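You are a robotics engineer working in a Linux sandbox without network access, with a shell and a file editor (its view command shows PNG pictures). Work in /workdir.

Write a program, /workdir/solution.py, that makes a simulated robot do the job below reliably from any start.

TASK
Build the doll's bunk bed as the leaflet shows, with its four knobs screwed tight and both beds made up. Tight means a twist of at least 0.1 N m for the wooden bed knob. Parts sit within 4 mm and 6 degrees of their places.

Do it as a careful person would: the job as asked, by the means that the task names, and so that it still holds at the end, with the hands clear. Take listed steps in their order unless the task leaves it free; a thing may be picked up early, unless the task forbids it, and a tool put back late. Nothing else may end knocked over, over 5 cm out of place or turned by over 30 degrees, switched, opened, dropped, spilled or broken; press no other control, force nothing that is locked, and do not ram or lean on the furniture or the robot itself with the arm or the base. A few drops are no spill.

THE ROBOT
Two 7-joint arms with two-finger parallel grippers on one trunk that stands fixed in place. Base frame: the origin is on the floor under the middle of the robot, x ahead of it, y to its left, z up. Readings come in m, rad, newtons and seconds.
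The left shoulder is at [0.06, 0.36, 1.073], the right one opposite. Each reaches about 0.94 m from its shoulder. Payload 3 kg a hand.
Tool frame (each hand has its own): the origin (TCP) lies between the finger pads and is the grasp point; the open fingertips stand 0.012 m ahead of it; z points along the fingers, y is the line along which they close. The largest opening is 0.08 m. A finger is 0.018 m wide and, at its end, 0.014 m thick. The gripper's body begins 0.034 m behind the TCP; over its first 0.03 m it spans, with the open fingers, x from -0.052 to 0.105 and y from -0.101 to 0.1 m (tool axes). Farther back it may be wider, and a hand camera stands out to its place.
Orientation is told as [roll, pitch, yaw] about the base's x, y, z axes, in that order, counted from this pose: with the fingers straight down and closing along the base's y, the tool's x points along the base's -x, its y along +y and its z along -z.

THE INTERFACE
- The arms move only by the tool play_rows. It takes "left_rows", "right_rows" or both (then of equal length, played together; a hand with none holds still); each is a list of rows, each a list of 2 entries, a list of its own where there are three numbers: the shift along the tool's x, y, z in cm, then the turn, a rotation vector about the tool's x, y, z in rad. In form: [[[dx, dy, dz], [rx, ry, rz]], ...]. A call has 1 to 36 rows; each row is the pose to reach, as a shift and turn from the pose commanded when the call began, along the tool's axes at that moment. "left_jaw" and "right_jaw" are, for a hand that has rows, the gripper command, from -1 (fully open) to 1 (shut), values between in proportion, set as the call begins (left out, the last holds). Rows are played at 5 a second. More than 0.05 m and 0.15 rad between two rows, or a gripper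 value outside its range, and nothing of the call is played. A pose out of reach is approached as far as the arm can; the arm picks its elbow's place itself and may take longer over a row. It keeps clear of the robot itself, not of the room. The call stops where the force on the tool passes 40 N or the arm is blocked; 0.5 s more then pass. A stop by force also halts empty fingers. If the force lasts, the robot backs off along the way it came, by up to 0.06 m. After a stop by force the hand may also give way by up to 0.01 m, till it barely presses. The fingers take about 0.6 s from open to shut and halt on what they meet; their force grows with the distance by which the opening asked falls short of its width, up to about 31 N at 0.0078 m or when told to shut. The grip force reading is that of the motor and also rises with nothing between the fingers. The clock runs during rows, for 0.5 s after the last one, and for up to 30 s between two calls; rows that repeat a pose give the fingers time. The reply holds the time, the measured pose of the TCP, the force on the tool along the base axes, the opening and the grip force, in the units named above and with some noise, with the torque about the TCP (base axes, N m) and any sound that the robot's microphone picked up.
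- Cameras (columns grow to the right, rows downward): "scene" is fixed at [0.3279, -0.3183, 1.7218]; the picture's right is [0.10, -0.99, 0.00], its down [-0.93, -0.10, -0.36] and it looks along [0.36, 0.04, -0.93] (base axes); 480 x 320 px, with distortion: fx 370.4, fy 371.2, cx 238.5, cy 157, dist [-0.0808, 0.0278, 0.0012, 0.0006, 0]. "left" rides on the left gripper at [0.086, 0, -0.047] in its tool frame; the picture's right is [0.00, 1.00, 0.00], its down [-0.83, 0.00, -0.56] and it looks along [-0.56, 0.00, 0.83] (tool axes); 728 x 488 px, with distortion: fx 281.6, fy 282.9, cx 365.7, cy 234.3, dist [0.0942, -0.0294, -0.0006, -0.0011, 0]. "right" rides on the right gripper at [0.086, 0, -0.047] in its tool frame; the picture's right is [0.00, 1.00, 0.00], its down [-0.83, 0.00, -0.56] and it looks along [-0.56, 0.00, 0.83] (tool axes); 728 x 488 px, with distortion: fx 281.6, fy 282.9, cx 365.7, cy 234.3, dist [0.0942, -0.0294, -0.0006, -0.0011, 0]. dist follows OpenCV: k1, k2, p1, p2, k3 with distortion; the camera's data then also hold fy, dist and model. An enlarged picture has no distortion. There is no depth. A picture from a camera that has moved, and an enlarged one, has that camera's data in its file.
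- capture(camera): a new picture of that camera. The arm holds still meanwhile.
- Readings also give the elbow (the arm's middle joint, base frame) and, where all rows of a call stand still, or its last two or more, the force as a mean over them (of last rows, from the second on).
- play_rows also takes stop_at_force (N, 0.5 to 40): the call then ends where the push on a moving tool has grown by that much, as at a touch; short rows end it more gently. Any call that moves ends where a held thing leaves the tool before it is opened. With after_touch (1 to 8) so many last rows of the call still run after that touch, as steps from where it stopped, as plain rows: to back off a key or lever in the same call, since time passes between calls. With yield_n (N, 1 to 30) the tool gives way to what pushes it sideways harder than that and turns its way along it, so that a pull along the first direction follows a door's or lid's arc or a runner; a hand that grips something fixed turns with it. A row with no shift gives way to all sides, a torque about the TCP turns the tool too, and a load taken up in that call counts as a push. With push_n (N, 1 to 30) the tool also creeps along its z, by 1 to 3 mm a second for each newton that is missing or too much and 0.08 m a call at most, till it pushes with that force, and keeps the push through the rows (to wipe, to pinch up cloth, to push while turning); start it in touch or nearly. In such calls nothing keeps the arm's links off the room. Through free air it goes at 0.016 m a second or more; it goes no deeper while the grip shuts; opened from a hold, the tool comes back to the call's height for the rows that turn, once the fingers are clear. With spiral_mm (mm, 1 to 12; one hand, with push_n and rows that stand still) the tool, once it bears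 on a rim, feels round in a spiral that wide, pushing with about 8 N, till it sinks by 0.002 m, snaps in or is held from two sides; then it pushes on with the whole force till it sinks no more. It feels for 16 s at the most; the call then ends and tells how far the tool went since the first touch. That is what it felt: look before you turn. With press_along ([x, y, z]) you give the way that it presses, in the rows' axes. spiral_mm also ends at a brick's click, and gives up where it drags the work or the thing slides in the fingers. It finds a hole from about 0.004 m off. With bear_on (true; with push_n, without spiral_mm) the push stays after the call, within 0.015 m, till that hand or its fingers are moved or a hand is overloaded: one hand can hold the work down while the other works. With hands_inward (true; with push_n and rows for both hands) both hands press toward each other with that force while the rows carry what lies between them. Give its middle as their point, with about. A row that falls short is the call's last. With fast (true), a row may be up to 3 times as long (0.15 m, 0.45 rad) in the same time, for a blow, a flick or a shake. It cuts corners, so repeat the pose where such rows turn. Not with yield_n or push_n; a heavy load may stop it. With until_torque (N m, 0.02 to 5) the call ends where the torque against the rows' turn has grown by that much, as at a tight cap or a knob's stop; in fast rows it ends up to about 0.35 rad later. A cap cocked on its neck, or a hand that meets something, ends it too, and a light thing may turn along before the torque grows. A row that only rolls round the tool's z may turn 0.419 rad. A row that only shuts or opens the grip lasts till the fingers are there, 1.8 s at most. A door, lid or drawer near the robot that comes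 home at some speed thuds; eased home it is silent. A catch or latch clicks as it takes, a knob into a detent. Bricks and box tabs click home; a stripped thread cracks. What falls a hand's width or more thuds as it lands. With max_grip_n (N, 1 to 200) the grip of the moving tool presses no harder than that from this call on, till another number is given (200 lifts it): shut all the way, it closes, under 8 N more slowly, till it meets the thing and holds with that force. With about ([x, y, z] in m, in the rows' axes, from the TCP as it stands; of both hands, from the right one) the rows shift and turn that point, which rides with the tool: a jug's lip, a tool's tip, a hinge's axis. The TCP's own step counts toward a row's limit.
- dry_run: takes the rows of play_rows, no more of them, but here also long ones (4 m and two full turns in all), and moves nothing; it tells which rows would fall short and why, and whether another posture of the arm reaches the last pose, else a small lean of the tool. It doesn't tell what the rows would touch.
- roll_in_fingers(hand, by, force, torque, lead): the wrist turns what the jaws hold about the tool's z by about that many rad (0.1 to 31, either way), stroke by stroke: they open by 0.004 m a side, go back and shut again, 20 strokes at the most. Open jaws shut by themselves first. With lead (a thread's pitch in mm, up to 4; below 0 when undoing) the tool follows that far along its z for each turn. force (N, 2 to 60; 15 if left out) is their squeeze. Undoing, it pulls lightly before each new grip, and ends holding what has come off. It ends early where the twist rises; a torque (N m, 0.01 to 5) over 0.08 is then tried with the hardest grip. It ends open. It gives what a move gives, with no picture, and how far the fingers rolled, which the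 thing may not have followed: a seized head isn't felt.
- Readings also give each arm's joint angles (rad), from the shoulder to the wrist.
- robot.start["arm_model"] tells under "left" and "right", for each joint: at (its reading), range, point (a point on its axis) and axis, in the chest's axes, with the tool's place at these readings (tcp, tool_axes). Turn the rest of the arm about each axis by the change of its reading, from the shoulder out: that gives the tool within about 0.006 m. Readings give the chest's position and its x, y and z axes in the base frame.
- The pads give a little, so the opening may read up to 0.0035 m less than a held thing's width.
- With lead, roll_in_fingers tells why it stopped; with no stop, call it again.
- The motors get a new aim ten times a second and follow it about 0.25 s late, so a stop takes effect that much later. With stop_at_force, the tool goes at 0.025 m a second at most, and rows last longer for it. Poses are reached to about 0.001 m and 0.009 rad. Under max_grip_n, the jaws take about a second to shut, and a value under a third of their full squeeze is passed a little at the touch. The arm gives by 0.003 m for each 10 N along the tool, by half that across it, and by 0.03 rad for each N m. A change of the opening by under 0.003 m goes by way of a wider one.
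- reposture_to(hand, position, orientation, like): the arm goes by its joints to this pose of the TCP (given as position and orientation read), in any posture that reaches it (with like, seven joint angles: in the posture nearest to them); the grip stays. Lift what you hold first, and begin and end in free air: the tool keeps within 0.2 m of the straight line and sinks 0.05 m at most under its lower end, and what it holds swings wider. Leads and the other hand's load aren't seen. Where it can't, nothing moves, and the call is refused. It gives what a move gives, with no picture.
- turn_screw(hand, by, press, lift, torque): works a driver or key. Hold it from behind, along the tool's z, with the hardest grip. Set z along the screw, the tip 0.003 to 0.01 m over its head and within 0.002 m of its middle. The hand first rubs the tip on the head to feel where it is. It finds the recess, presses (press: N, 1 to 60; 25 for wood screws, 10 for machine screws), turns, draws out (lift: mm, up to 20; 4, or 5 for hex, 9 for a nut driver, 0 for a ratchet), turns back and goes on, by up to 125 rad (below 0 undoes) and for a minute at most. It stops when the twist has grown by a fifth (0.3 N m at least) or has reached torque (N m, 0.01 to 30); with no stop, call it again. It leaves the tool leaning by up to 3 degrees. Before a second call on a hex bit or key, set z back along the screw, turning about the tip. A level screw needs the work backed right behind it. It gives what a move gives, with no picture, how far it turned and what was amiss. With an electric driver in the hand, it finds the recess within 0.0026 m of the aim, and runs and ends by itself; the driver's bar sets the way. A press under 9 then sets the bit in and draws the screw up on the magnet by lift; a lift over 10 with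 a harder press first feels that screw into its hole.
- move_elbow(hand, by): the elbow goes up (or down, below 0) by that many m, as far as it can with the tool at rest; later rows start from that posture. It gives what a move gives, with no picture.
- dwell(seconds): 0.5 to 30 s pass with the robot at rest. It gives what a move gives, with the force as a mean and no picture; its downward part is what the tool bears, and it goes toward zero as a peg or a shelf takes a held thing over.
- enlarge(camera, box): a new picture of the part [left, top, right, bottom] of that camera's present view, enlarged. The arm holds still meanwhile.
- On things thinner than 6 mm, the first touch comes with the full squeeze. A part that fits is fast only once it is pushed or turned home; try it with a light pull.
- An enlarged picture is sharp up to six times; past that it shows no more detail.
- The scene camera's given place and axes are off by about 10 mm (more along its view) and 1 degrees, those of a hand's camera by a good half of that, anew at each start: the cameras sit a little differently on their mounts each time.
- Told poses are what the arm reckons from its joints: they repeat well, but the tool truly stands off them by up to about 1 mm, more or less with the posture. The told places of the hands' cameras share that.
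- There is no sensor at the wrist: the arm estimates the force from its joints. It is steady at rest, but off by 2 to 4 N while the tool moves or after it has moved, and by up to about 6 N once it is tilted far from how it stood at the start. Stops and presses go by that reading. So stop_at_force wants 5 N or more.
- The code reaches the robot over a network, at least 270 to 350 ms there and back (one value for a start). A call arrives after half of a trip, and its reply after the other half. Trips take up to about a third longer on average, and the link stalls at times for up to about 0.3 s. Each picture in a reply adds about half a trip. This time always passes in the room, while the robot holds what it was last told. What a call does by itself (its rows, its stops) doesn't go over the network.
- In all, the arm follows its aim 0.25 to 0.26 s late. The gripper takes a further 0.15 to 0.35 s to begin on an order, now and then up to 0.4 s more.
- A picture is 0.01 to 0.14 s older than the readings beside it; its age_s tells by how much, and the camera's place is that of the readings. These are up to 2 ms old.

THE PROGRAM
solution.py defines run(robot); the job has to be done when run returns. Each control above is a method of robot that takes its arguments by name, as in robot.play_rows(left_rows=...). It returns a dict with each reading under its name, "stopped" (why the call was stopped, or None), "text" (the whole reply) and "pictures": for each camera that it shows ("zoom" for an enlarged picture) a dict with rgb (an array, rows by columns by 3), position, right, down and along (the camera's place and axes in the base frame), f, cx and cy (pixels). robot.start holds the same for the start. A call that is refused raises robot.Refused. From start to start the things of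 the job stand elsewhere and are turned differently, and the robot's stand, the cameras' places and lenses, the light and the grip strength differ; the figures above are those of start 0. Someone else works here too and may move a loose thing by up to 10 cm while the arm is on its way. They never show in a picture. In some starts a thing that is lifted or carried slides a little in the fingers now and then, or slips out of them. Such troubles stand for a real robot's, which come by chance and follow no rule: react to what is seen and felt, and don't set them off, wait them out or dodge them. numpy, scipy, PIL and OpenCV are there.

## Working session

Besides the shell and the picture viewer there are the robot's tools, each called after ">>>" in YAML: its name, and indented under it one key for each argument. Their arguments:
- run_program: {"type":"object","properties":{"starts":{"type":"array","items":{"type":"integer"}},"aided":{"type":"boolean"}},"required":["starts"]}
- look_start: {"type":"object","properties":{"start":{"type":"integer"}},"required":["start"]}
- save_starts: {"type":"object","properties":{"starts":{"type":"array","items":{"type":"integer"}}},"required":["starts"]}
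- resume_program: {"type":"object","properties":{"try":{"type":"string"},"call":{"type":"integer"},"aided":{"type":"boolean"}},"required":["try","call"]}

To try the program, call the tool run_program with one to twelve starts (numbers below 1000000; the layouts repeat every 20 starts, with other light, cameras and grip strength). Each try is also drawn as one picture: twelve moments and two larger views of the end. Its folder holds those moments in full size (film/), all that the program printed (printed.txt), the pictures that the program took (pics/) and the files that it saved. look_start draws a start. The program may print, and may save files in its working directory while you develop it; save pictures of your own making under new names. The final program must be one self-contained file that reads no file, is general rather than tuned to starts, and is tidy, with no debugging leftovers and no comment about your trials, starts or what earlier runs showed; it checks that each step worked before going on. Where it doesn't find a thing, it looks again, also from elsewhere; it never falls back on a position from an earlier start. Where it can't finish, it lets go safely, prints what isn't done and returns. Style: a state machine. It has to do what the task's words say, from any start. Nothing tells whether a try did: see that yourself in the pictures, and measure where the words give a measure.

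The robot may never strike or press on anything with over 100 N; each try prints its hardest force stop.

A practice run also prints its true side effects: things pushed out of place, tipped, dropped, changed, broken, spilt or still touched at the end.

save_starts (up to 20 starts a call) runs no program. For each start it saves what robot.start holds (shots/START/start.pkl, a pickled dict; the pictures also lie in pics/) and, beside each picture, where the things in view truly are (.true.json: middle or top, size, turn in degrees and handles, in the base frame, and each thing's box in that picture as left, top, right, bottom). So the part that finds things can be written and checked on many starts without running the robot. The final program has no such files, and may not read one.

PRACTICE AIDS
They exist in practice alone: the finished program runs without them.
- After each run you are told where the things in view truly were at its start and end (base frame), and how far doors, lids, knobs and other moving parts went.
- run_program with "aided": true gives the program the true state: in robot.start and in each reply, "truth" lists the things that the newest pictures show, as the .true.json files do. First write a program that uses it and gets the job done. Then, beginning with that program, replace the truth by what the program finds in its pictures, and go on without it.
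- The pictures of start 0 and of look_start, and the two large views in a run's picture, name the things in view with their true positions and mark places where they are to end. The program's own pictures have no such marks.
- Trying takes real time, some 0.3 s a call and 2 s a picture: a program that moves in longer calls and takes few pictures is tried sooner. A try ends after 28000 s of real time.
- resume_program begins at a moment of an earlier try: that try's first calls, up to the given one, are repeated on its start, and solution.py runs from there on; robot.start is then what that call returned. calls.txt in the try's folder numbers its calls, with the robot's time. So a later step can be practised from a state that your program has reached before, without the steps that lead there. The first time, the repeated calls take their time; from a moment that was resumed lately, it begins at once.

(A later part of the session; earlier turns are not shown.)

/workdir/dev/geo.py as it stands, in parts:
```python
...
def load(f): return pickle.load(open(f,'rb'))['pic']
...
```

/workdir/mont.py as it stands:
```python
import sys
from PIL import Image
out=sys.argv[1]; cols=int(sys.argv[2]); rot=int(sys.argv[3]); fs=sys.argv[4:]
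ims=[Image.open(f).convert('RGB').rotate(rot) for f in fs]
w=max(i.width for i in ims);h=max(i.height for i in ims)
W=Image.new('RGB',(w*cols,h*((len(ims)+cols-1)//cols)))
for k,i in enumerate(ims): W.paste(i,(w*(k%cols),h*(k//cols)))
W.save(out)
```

```bash
cd /workdir; cat dev/e10.py; ls runs/012_start1 runs/012_start1/pics | head -80; cat shots/0/pics/*scene*.true.json 2>/dev/null | head -c 3000; ls shots/0 shots/0/pics
```

```text
def Q(u,v,z):
    a=np.radians(0.3); return P(1.9+u*np.cos(a)-v*np.sin(a),27.2+u*np.sin(a)+v*np.cos(a),z)
def run(robot):
    if robot.start['t']<1: return survey(robot)
    h=A(robot)
    def truth():
        out={}
        r=h.call('capture',camera='left')
        t=r['truth']; t=t['things'] if isinstance(t,dict) else t
        for x in t:
            c=inb(x['centre'])
            if c[0]>70 and c[0]<110 and c[1]<10 and c[2]>50 or 'upper' in x['name']: out[x['name'][-5:]]=x['yaw']
        return out
    def extra(r): return [l[:100] for l in r['text'].split('\n') if not l.startswith(('left_','right_','chest','t:','right joints'))]
    def turn(a,dz=0,jw=None,wait=0,step=0.415,n_read=0,**k):
        n=max(1,int(np.ceil(abs(a)/step)))
        rows=[[[0,0,0],[0,0,0]]]*wait+[[[0,0,dz*100*(i+1)/n],[0,0,a*(i+1)/n]] for i in range(n)]
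        if jw is not None: k['right_jaw']=jaw(jw)
        R1=h.pose('right')[1]
        r=h.call('play_rows',right_rows=rows,**k)
        p,R=h.pose('right')
        T=[r['right_torque'][2]]+[h.call('dwell',seconds=0.5)['right_torque'][2] for i in range(n_read)]
        print('turn',a,k.get('until_torque'),'got',round(np.degrees(Rot.from_matrix(R1.T@R).as_rotvec()[2]),1),'Fz',r['right_ft_force'][2],'Tz',T,round(np.mean(T),3),r['right_gripper_width'],truth(),extra(r))
        return r
    turn(0.3,jw=0,wait=4,n_read=0)
    turn(-0.08,step=0.04)
    turn(0,dz=0.003)
    turn(1.75,step=0.25,n_read=4)
    for i in range(8): turn(0.06,n_read=3)
    turn(0,dz=-0.003,jw=0.03,wait=3,n_read=3)
    for T in (0.2,0.3,0.45):
        h.grip(0)
        turn(0.7,wait=1,until_torque=T,step=0.1,n_read=2)
        turn(-0.3,jw=0.03,wait=3)
    r=h.call('roll_in_fingers',hand='right',by=1.5,force=30,torque=0.3); print(extra(r),truth())
    h.grip(0)
    for i in range(4): turn(-0.04,n_read=3)

def survey(robot):
    h=A(robot); d=np.radians
    def cap(hand,name):
        pic=h.cap(hand,name); return pic
    def view(hand,name,T,dist,az,el,w=None):
        p,R=look(T,dist,d(az-45),d(el)); h.move(hand,p,R)
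        pic=cap(hand,name)
        if w: zoomat(h,hand,pic,T,w,name+'z')
    view('left','l0',P(0,30,30),0.33,0,55,260)
    view('left','l1',P(0,30,30),0.26,-35,70,300)
    h.move('left',[0.35,0.45,1.1],R0)
    view('right','o0',P(-170,0,0),0.36,90,80)
    view('right','o1',P(170,0,0),0.36,90,80)
    view('right','c0',P(0,30,30),0.22,150,60,330)
    view('right','c1',P(0,30,30),0.2,90,75,380)
    view('right','c2',P(0,30,30),0.22,10,56,330)
    for name,u,v,z,yaw,tilt in [('ma',225,-15,70,0,0),('mb',225,-110,70,0,0),('pp',351,-110,60,90,0),('pb',351,-15,70,180,24),('uf',240,60,70,180,12),('gr',-175,-80,190,90,0),('la',-325,-95,175,90,0),('po',-280,115,150,90,0),('po2',-160,115,150,90,0)]:
        h.go(P(u,v,z),TR(yaw,tilt)); cap('right',name)
runs/012_start1:
c0.pkl
c0.png
c0z.pkl
c0z.png
c1.pkl
c1.png
c1z.pkl
c1z.png
c2.pkl
c2.png
c2z.pkl
c2z.png
calls.txt
film
film.png
gr.pkl
gr.png
l0.pkl
l0.png
l0z.pkl
l0z.png
l1.pkl
l1.png
l1z.pkl
l1z.png
la.pkl
la.png
ma.pkl
ma.png
mb.pkl
mb.png
o0.pkl
o0.png
o1.pkl
o1.png
pb.pkl
pb.png
pics
po.pkl
po.png
po2.pkl
po2.png
pp.pkl
pp.png
printed.txt
solution.py
uf.pkl
uf.png

runs/012_start1/pics:
000_left.json
000_left.png
000_right.json
000_right.png
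000_scene.json
000_scene.png
002_left.json
002_left.png
003_zoom.json
003_zoom.png
006_left.json
006_left.png
007_zoom.json
007_zoom.png
011_right.json
011_right.png
014_right.json
014_right.png
016_right.json
016_right.png
017_zoom.json
017_zoom.png
020_right.json
020_right.png
021_zoom.json
021_zoom.png
023_right.json
023_right.png
024_zoom.json
{"time_s": 0.0, "things": [{"name": "upper bunk frame", "centre": [0.898, -0.339, 0.737], "size": [0.194, 0.092, 0.016], "yaw": -45.0, "tilt": 0, "foot_top_z": [0.729, 0.745], "box": [235, 62, 305, 121]}, {"name": "bed post", "centre": [0.488, 0.099, 0.788], "size": [0.014, 0.014, 0.114], "yaw": -45.0, "tilt": 0, "foot_top_z": [0.731, 0.845], "box": [76, 201, 96, 214]}, {"name": "bed post", "centre": [0.53, 0.057, 0.788], "size": [0.014, 0.014, 0.114], "yaw": -45.0, "tilt": 0, "foot_top_z": [0.731, 0.845], "box": [98, 187, 115, 201]}, {"name": "bed post", "centre": [0.573, 0.014, 0.788], "size": [0.014, 0.014, 0.114], "yaw": -45.0, "tilt": 0, "foot_top_z": [0.731, 0.845], "box": [118, 171, 134, 187]}, {"name": "bed post", "centre": [0.615, -0.028, 0.788], "size": [0.014, 0.014, 0.114], "yaw": -45.0, "tilt": 0, "foot_top_z": [0.731, 0.845], "box": [138, 157, 151, 173]}, {"name": "doll mattress", "centre": [0.795, -0.392, 0.74], "size": [0.158, 0.056, 0.022], "yaw": -45.0, "tilt": 0, "foot_top_z": [0.729, 0.751], "box": [259, 100, 313, 147]}, {"name": "blue doll pillow", "centre": [0.885, -0.482, 0.737], "size": [0.028, 0.044, 0.016], "yaw": -45.0, "tilt": 0, "foot_top_z": [0.729, 0.745], "box": [310, 92, 326, 107]}, {"name": "doll mattress", "centre": [0.728, -0.46, 0.74], "size": [0.158, 0.056, 0.022], "yaw": -45.0, "tilt": 0, "foot_top_z": [0.729, 0.751], "box": [281, 123, 336, 172]}, {"name": "purple doll pillow", "centre": [0.818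, -0.549, 0.737], "size": [0.028, 0.044, 0.016], "yaw": -45.0, "tilt": 0, "foot_top_z": [0.729, 0.745], "box": [333, 114, 349, 130]}, {"name": "guard rail", "centre": [0.467, -0.156, 0.749], "size": [0.086, 0.007, 0.037], "yaw": -45.0, "tilt": 0, "foot_top_z": [0.731, 0.768], "box": [171, 217, 200, 241]}, {"name": "bunk ladder", "centre": [0.368, -0.064, 0.798], "size": [0.036, 0.016, 0.137], "yaw": -45.0, "tilt": 0, "foot_top_z": [0.729, 0.866], "box": [122, 253, 151, 273]}, {"name": "wooden bed knob", "centre": [0.438, 0.049, 0.739], "size": [0.022, 0.022, 0.02], "yaw": -45.0, "tilt": 0, "foot_top_z": [0.729, 0.749], "box": [103, 228, 113, 237]}, {"name": "wooden bed knob", "centre": [0.481, 0.007, 0.739], "size": [0.022, 0.022, 0.02], "yaw": -45.0, "tilt": 0, "foot_top_z": [0.729, 0.749], "box": [122, 214, 131, 223]}, {"name": "wooden bed knob", "centre": [0.523, -0.035, 0.739], "size": [0.022, 0.022, 0.02], "yaw": -45.0, "tilt": 0, "foot_top_z": [0.729, 0.749], "box": [141, 199, 150, 209]}, {"name": "wooden bed knob", "centre": [0.566, -0.078, 0.739], "size": [0.022, 0.022, 0.02], "yaw": -45.0, "tilt": 0, "foot_top_z": [0.729, 0.749], "box": [159, 186, 168, 195]}, {"name": "green project board", "centre": [0.647, -0.223, 0.738], "size": [0.76, 0.32, 0.037], "yaw": -45.0, "tilt": 0, "foot_top_z": [0.72, 0.757], "box": [75, 58, 358, 308]}]}shots/0:
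pics
start.pkl

shots/0/pics:
000_left.json
000_left.png
000_left.true.json
000_right.json
000_right.png
000_right.true.json
000_scene.json
000_scene.png
000_scene.true.json
```

```bash
cd /workdir; mkdir -p pics; R=runs/012_start1; python mont.py pics/m1.png 3 180 $R/l0.png $R/l0z.png $R/l1.png $R/o0.png $R/o1.png $R/c0.png $R/c0z.png $R/c1.png $R/c1z.png;  python mont.py pics/m2.png 3 180 $R/ma.png $R/mb.png $R/pp.png $R/pb.png $R/uf.png $R/gr.png $R/la.png $R/po.png $R/po2.png
```

```text
(no output)
```

View /workdir/pics/m1.png

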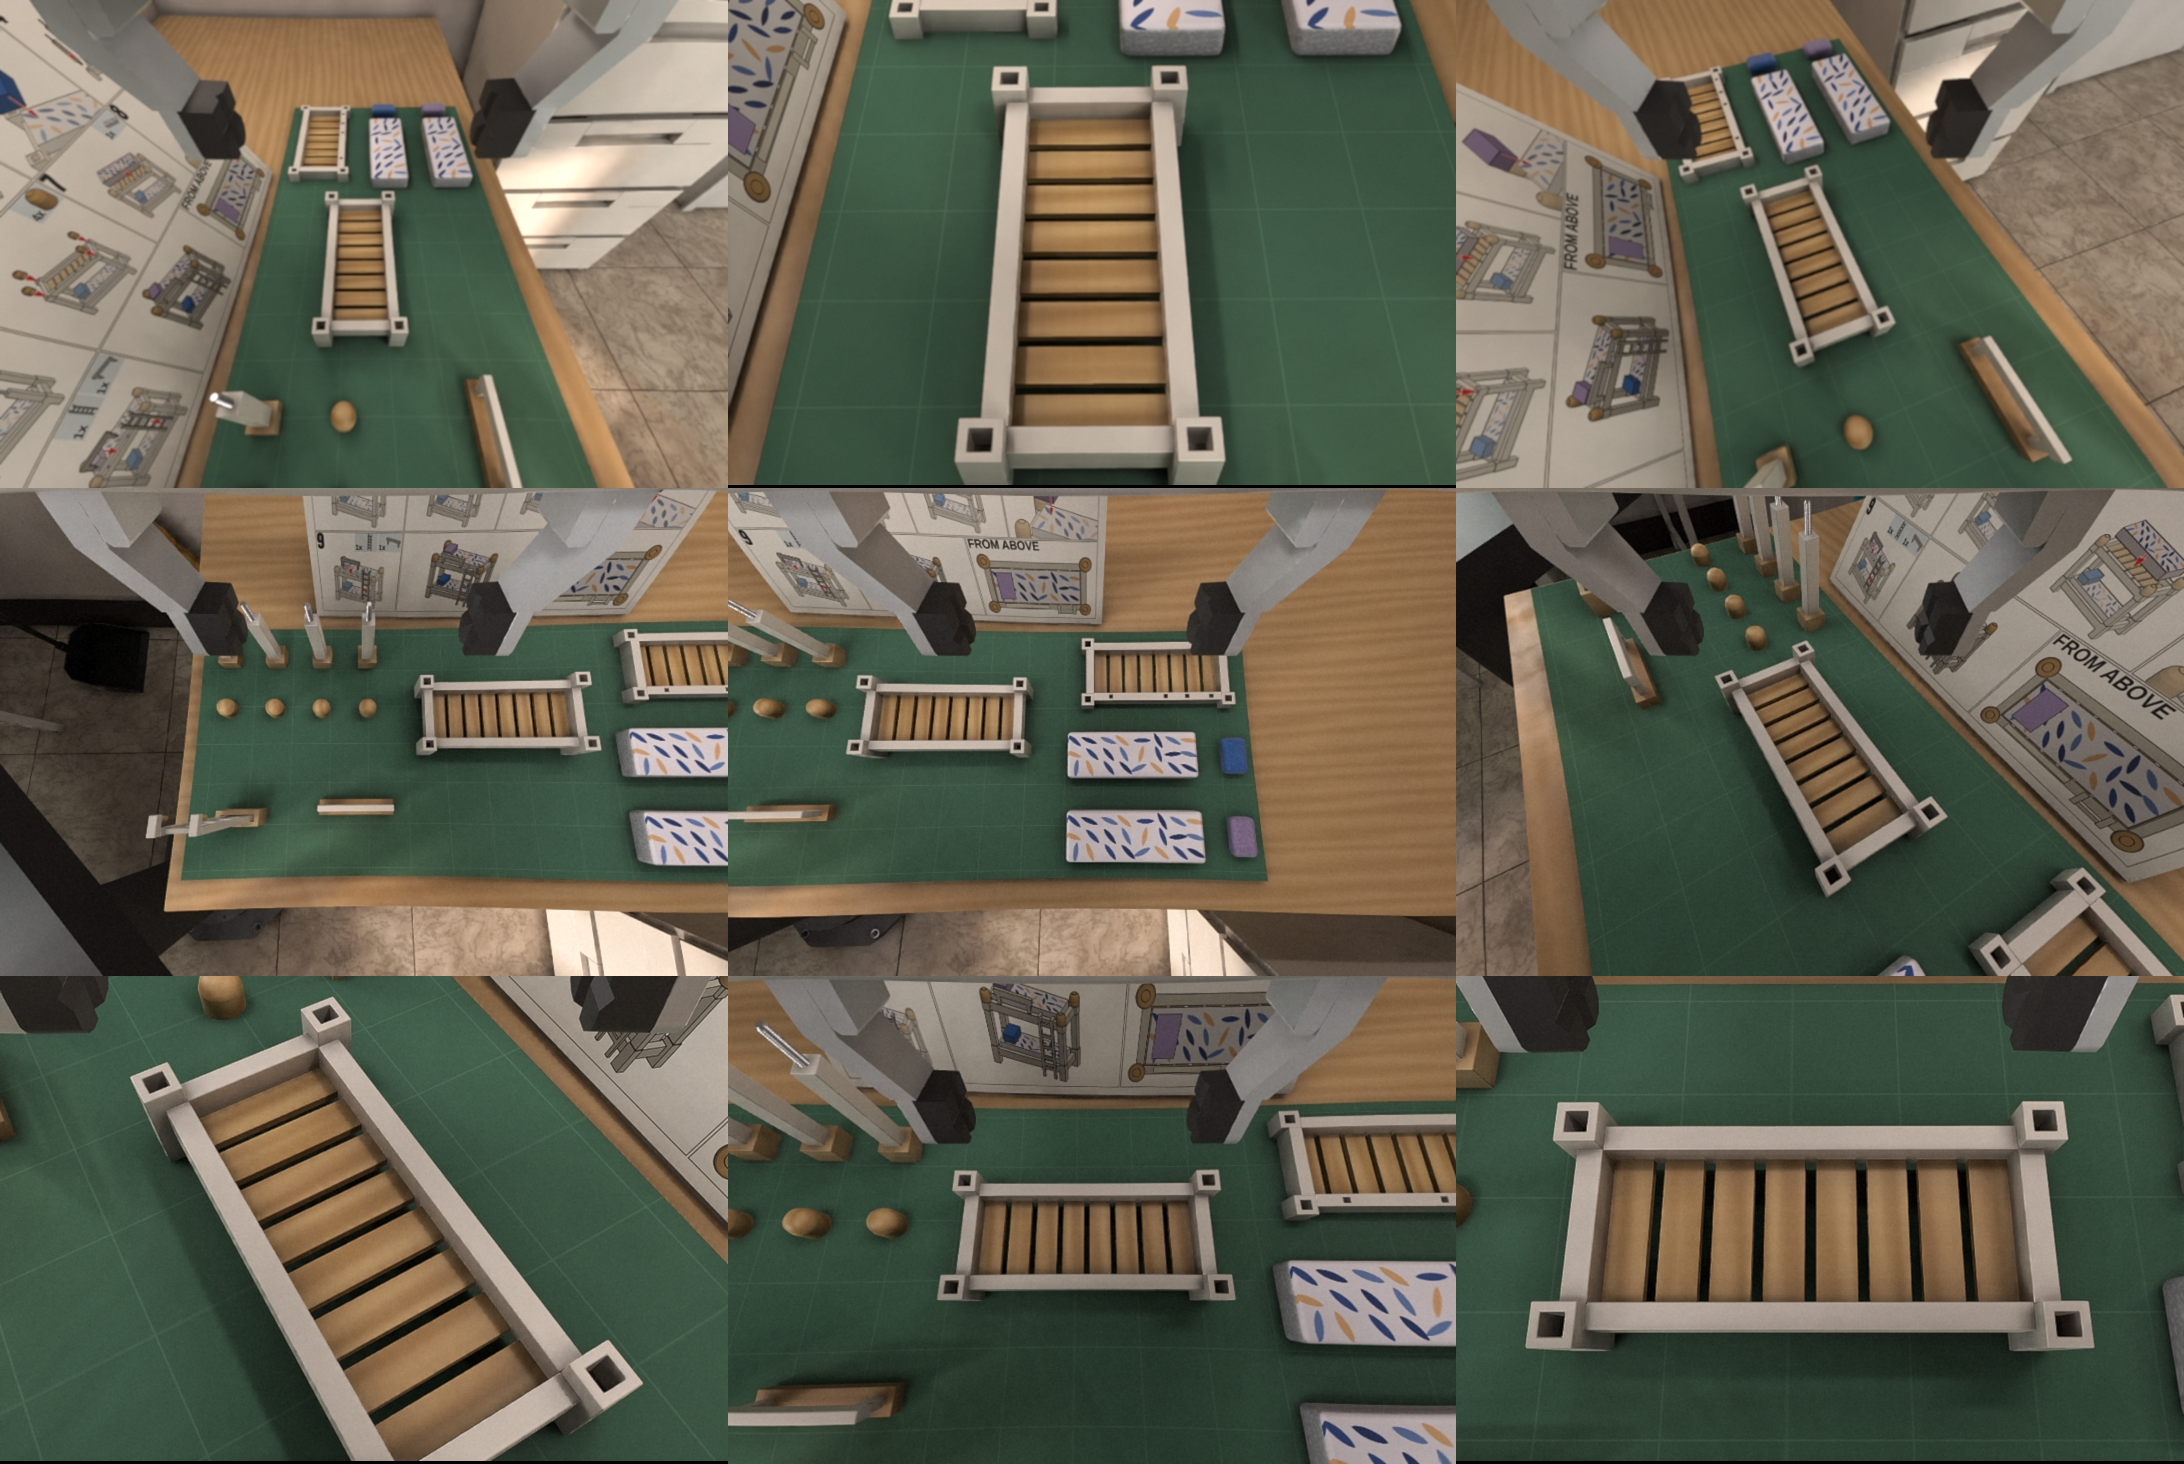

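View /workdir/pics/m2.png

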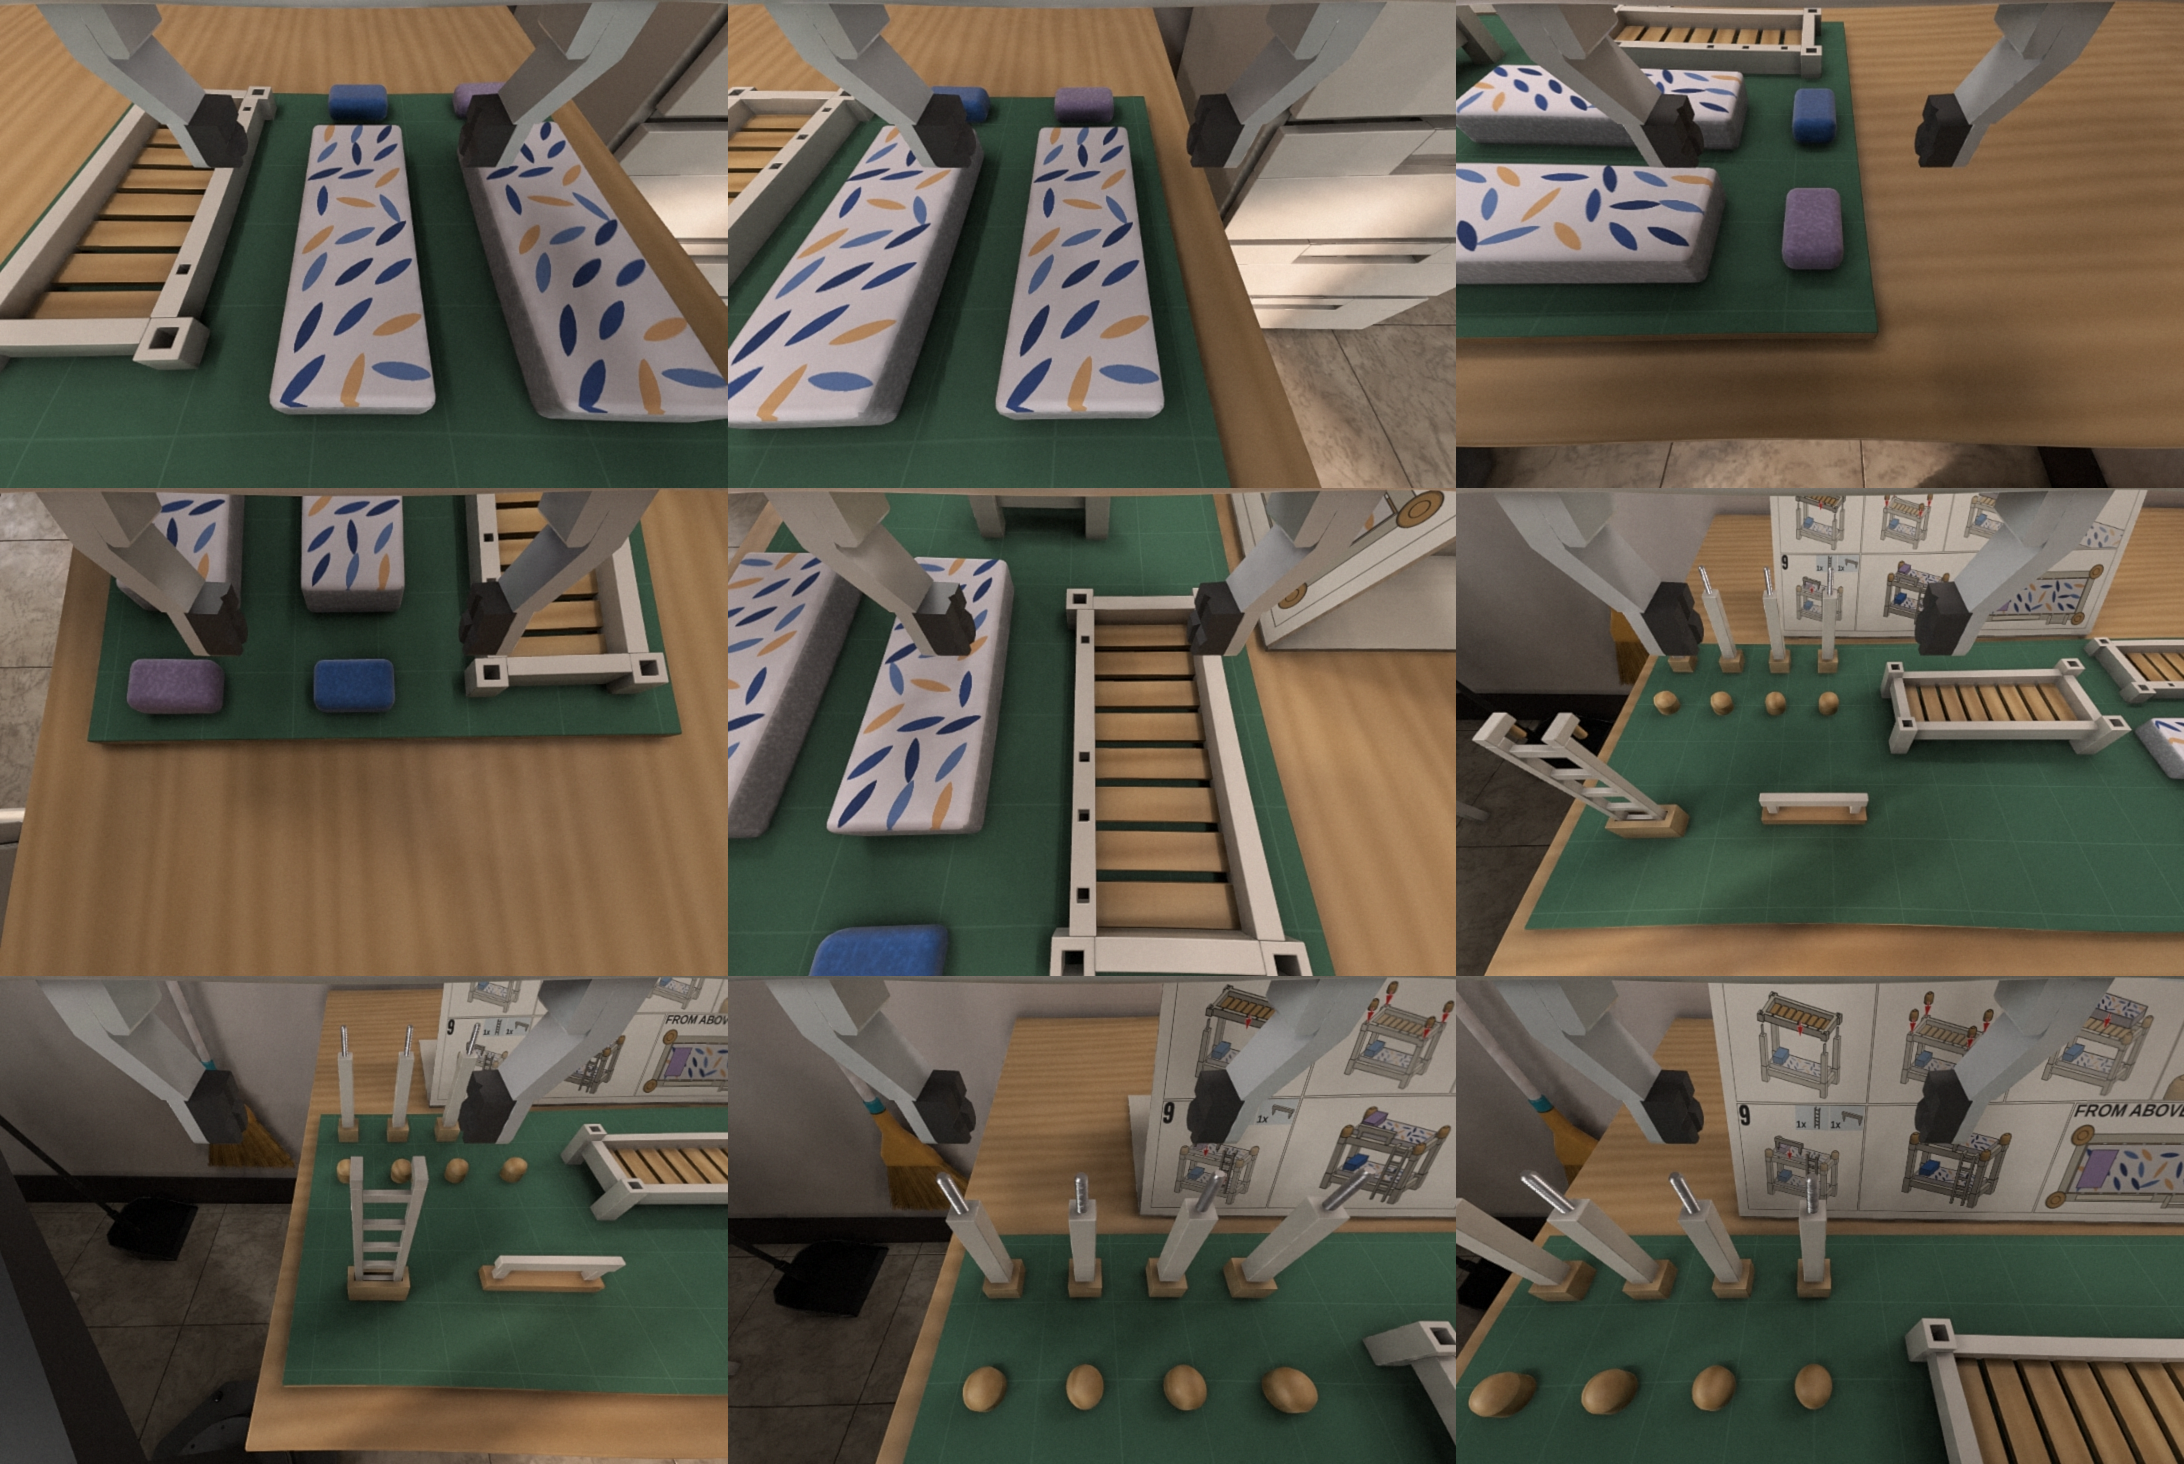

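```bash
cd /workdir; ls runs/004_start0/*.png | xargs -n1 basename | tr '\n' ' '; echo; for r in 005 006 007 008 009 010; do echo $r; ls runs/${r}_start0/*.png | xargs -n1 basename | tr '\n' ' '; echo; done; python - <<'E'
import pickle,numpy as np
s=pickle.load(open('shots/0/start.pkl','rb'))
print(s.keys()); print({k:(v if k!='rgb' else v.shape) for k,v in s['pictures']['right'].items()})
print(s['arm_model'])
z=pickle.load(open('runs/012_start1/c0z.pkl','rb'))
print({k:(v if k!='rgb' else v.shape) for k,v in z['pic'].items()}); print(z['read'].keys())
E
```

```text
film.png ladder.png ladder_0.png ladder_1.png ladder_2.png leaf.png leaf_0.png leaf_1.png leaf_2.png lower.png lower_0.png lower_1.png lower_2.png lowers.png lowers_0.png matt.png matt_0.png matt_1.png posts.png posts_0.png posts_1.png posts_2.png posts_3.png rail.png rail_0.png rail_1.png upper.png upper_0.png upper_1.png upper_2.png 
005
film.png m0.png m1.png m2.png m3.png m4.png m4z.png p0.png p1.png p2.png p3.png p3z.png q0.png q0z.png q1.png q1z.png q2.png q2z.png q3.png q3z.png q4.png q4z.png 
006
film.png q-89-8.png q-89-8z.png q89-8.png q89-8z.png q8968.png q8968z.png r-89-8.png r-89-8z.png r89-8.png r89-8z.png r8968.png r8968z.png 
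007
f0.png f1.png f2.png f3.png f4.png f4z.png film.png k0.png k0z.png k1.png k1z.png k2.png k2z.png k3.png k3z.png 
008
dummy.png film.png h0.png h0z.png h1.png h1z.png k0.png k0z.png k1.png k1z.png k2.png k2z.png k3.png k3z.png k40.png k40z.png k41.png k41z.png k42.png k42z.png 
009
film.png k4.png k4z.png l0.png 
010
end.png endz.png film.png g0.png g1.png g2.png k2.png k2z.png l0.png l0z.png l1.png l2.png l2z.png l3.png l3z.png m2.png 
dict_keys(['stopped', 'text', 't', 'left_position', 'left_orientation', 'left_ft_force', 'left_torque', 'left_gripper_width', 'left_finger_force', 'left_joint angles', 'left_elbow', 'right_position', 'right_orientation', 'right_ft_force', 'right_torque', 'right_gripper_width', 'right_finger_force', 'right_joint angles', 'right_elbow', 'chest position', 'chest axes', 'pictures', 'arm_model'])
{'position': array([ 0.34  , -0.3515,  1.0644]), 'right': array([-4.0e-04,  1.0e+00, -1.4e-03]), 'down': array([0.8264, 0.0011, 0.563 ]), 'along': array([ 0.563 , -0.0009, -0.8264]), 'f': 281.6, 'cx': 365.7, 'cy': 234.3, 'fy': 282.9, 'dist': array([ 0.0942, -0.0294, -0.0006, -0.0011,  0.    ]), 'model': 'radial', 'age_s': 0.106, 'rgb': (488, 728, 3)}
{'left': {'at': [0.55083, -0.03665, 0.08168, 2.19405, 0.00349, 0.98646, 0.62989], 'range': [[-2.86234, 2.86234], [-1.72788, 1.72788], [-2.86234, 2.86234], [0.10472, 3.03687], [-2.86234, 2.86234], [-0.57596, 3.12414], [-3.64774, 2.07694]], 'point': [[0.06, 0.36, 0.0], [0.06, 0.36, 0.0], [0.0501, 0.3661, 0.3158], [0.1166, 0.3173, 0.3188], [0.4116, 0.1016, 0.1749], [0.4116, 0.1016, 0.1749], [0.4825, 0.0499, 0.0677]], 'axis': [[0.0, 0.0, -1.0], [0.5235, 0.852, 0.0], [0.0313, -0.0192, -0.9993], [0.5912, 0.8065, 0.003], [-0.6726, 0.491, 0.5536], [0.5897, 0.8076, 0.0002], [0.0019, -0.0015, 1.0]], 'slides': [False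, False, False, False, False, False, False], 'tcp': [0.4823, 0.05, -0.0323], 'tool_axes': [[-1.0, 0.0009, 0.0019], [0.0009, 1.0, 0.0015], [-0.0019, 0.0015, -1.0]]}, 'right': {'at': [-0.03089, -0.49707, 0.05568, 2.71556, 0.03316, 0.92223, -0.00209], 'range': [[-2.86234, 2.86234], [-1.72788, 1.72788], [-2.86234, 2.86234], [0.10472, 3.03687], [-2.86234, 2.86234], [-0.57596, 3.12414], [-3.64774, 2.07694]], 'point': [[0.06, -0.36, 0.0], [0.06, -0.36, 0.0], [-0.0906, -0.3554, 0.2778], [-0.0181, -0.353, 0.317], [0.3378, -0.3509, 0.151], [0.3378, -0.3509, 0.151], [0.4259, -0.3511, 0.044]], 'axis': [[0.0, 0.0, 1.0], [0.0308, 0.9995, 0.0], [-0.4766, 0.0147, 0.879], [-0.0182, 0.9995, -0.0266], [0.7973, -0.0015, -0.6036], [0.0019, 1.0, -0.0001], [0.0006, -0.0001, -1.0]], 'slides': [False, False, False, False, False, False, False], 'tcp': [0.426, -0.3511, -0.056], 'tool_axes': [[-1.0, -0.0002, -0.0006], [-0.0002, 1.0, -0.0001], [0.0006, -0.0001, -1.0]]}}
{'position': array([ 0.6959, -0.3076,  0.949 ]), 'right': array([-0.9656, -0.2602,  0.0038]), 'down': array([-0.2239,  0.8383,  0.4971]), 'along': array([-0.1326,  0.4792, -0.8677]), 'f': 632.4, 'cx': 368.8, 'cy': 240.9, 'age_s': 0.042, 'rgb': (485, 728, 3)}
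dict_keys(['stopped', 'text', '2.25 times; it has an f, cx and cy of its own', 'truth'])
```

```bash
cd /workdir; python mont.py pics/m1.png 3 180 runs/012_start{1,2,3,4,16,17}/o1.png runs/012_start{3,16,17}/po.png
```

```text
(no output)
```

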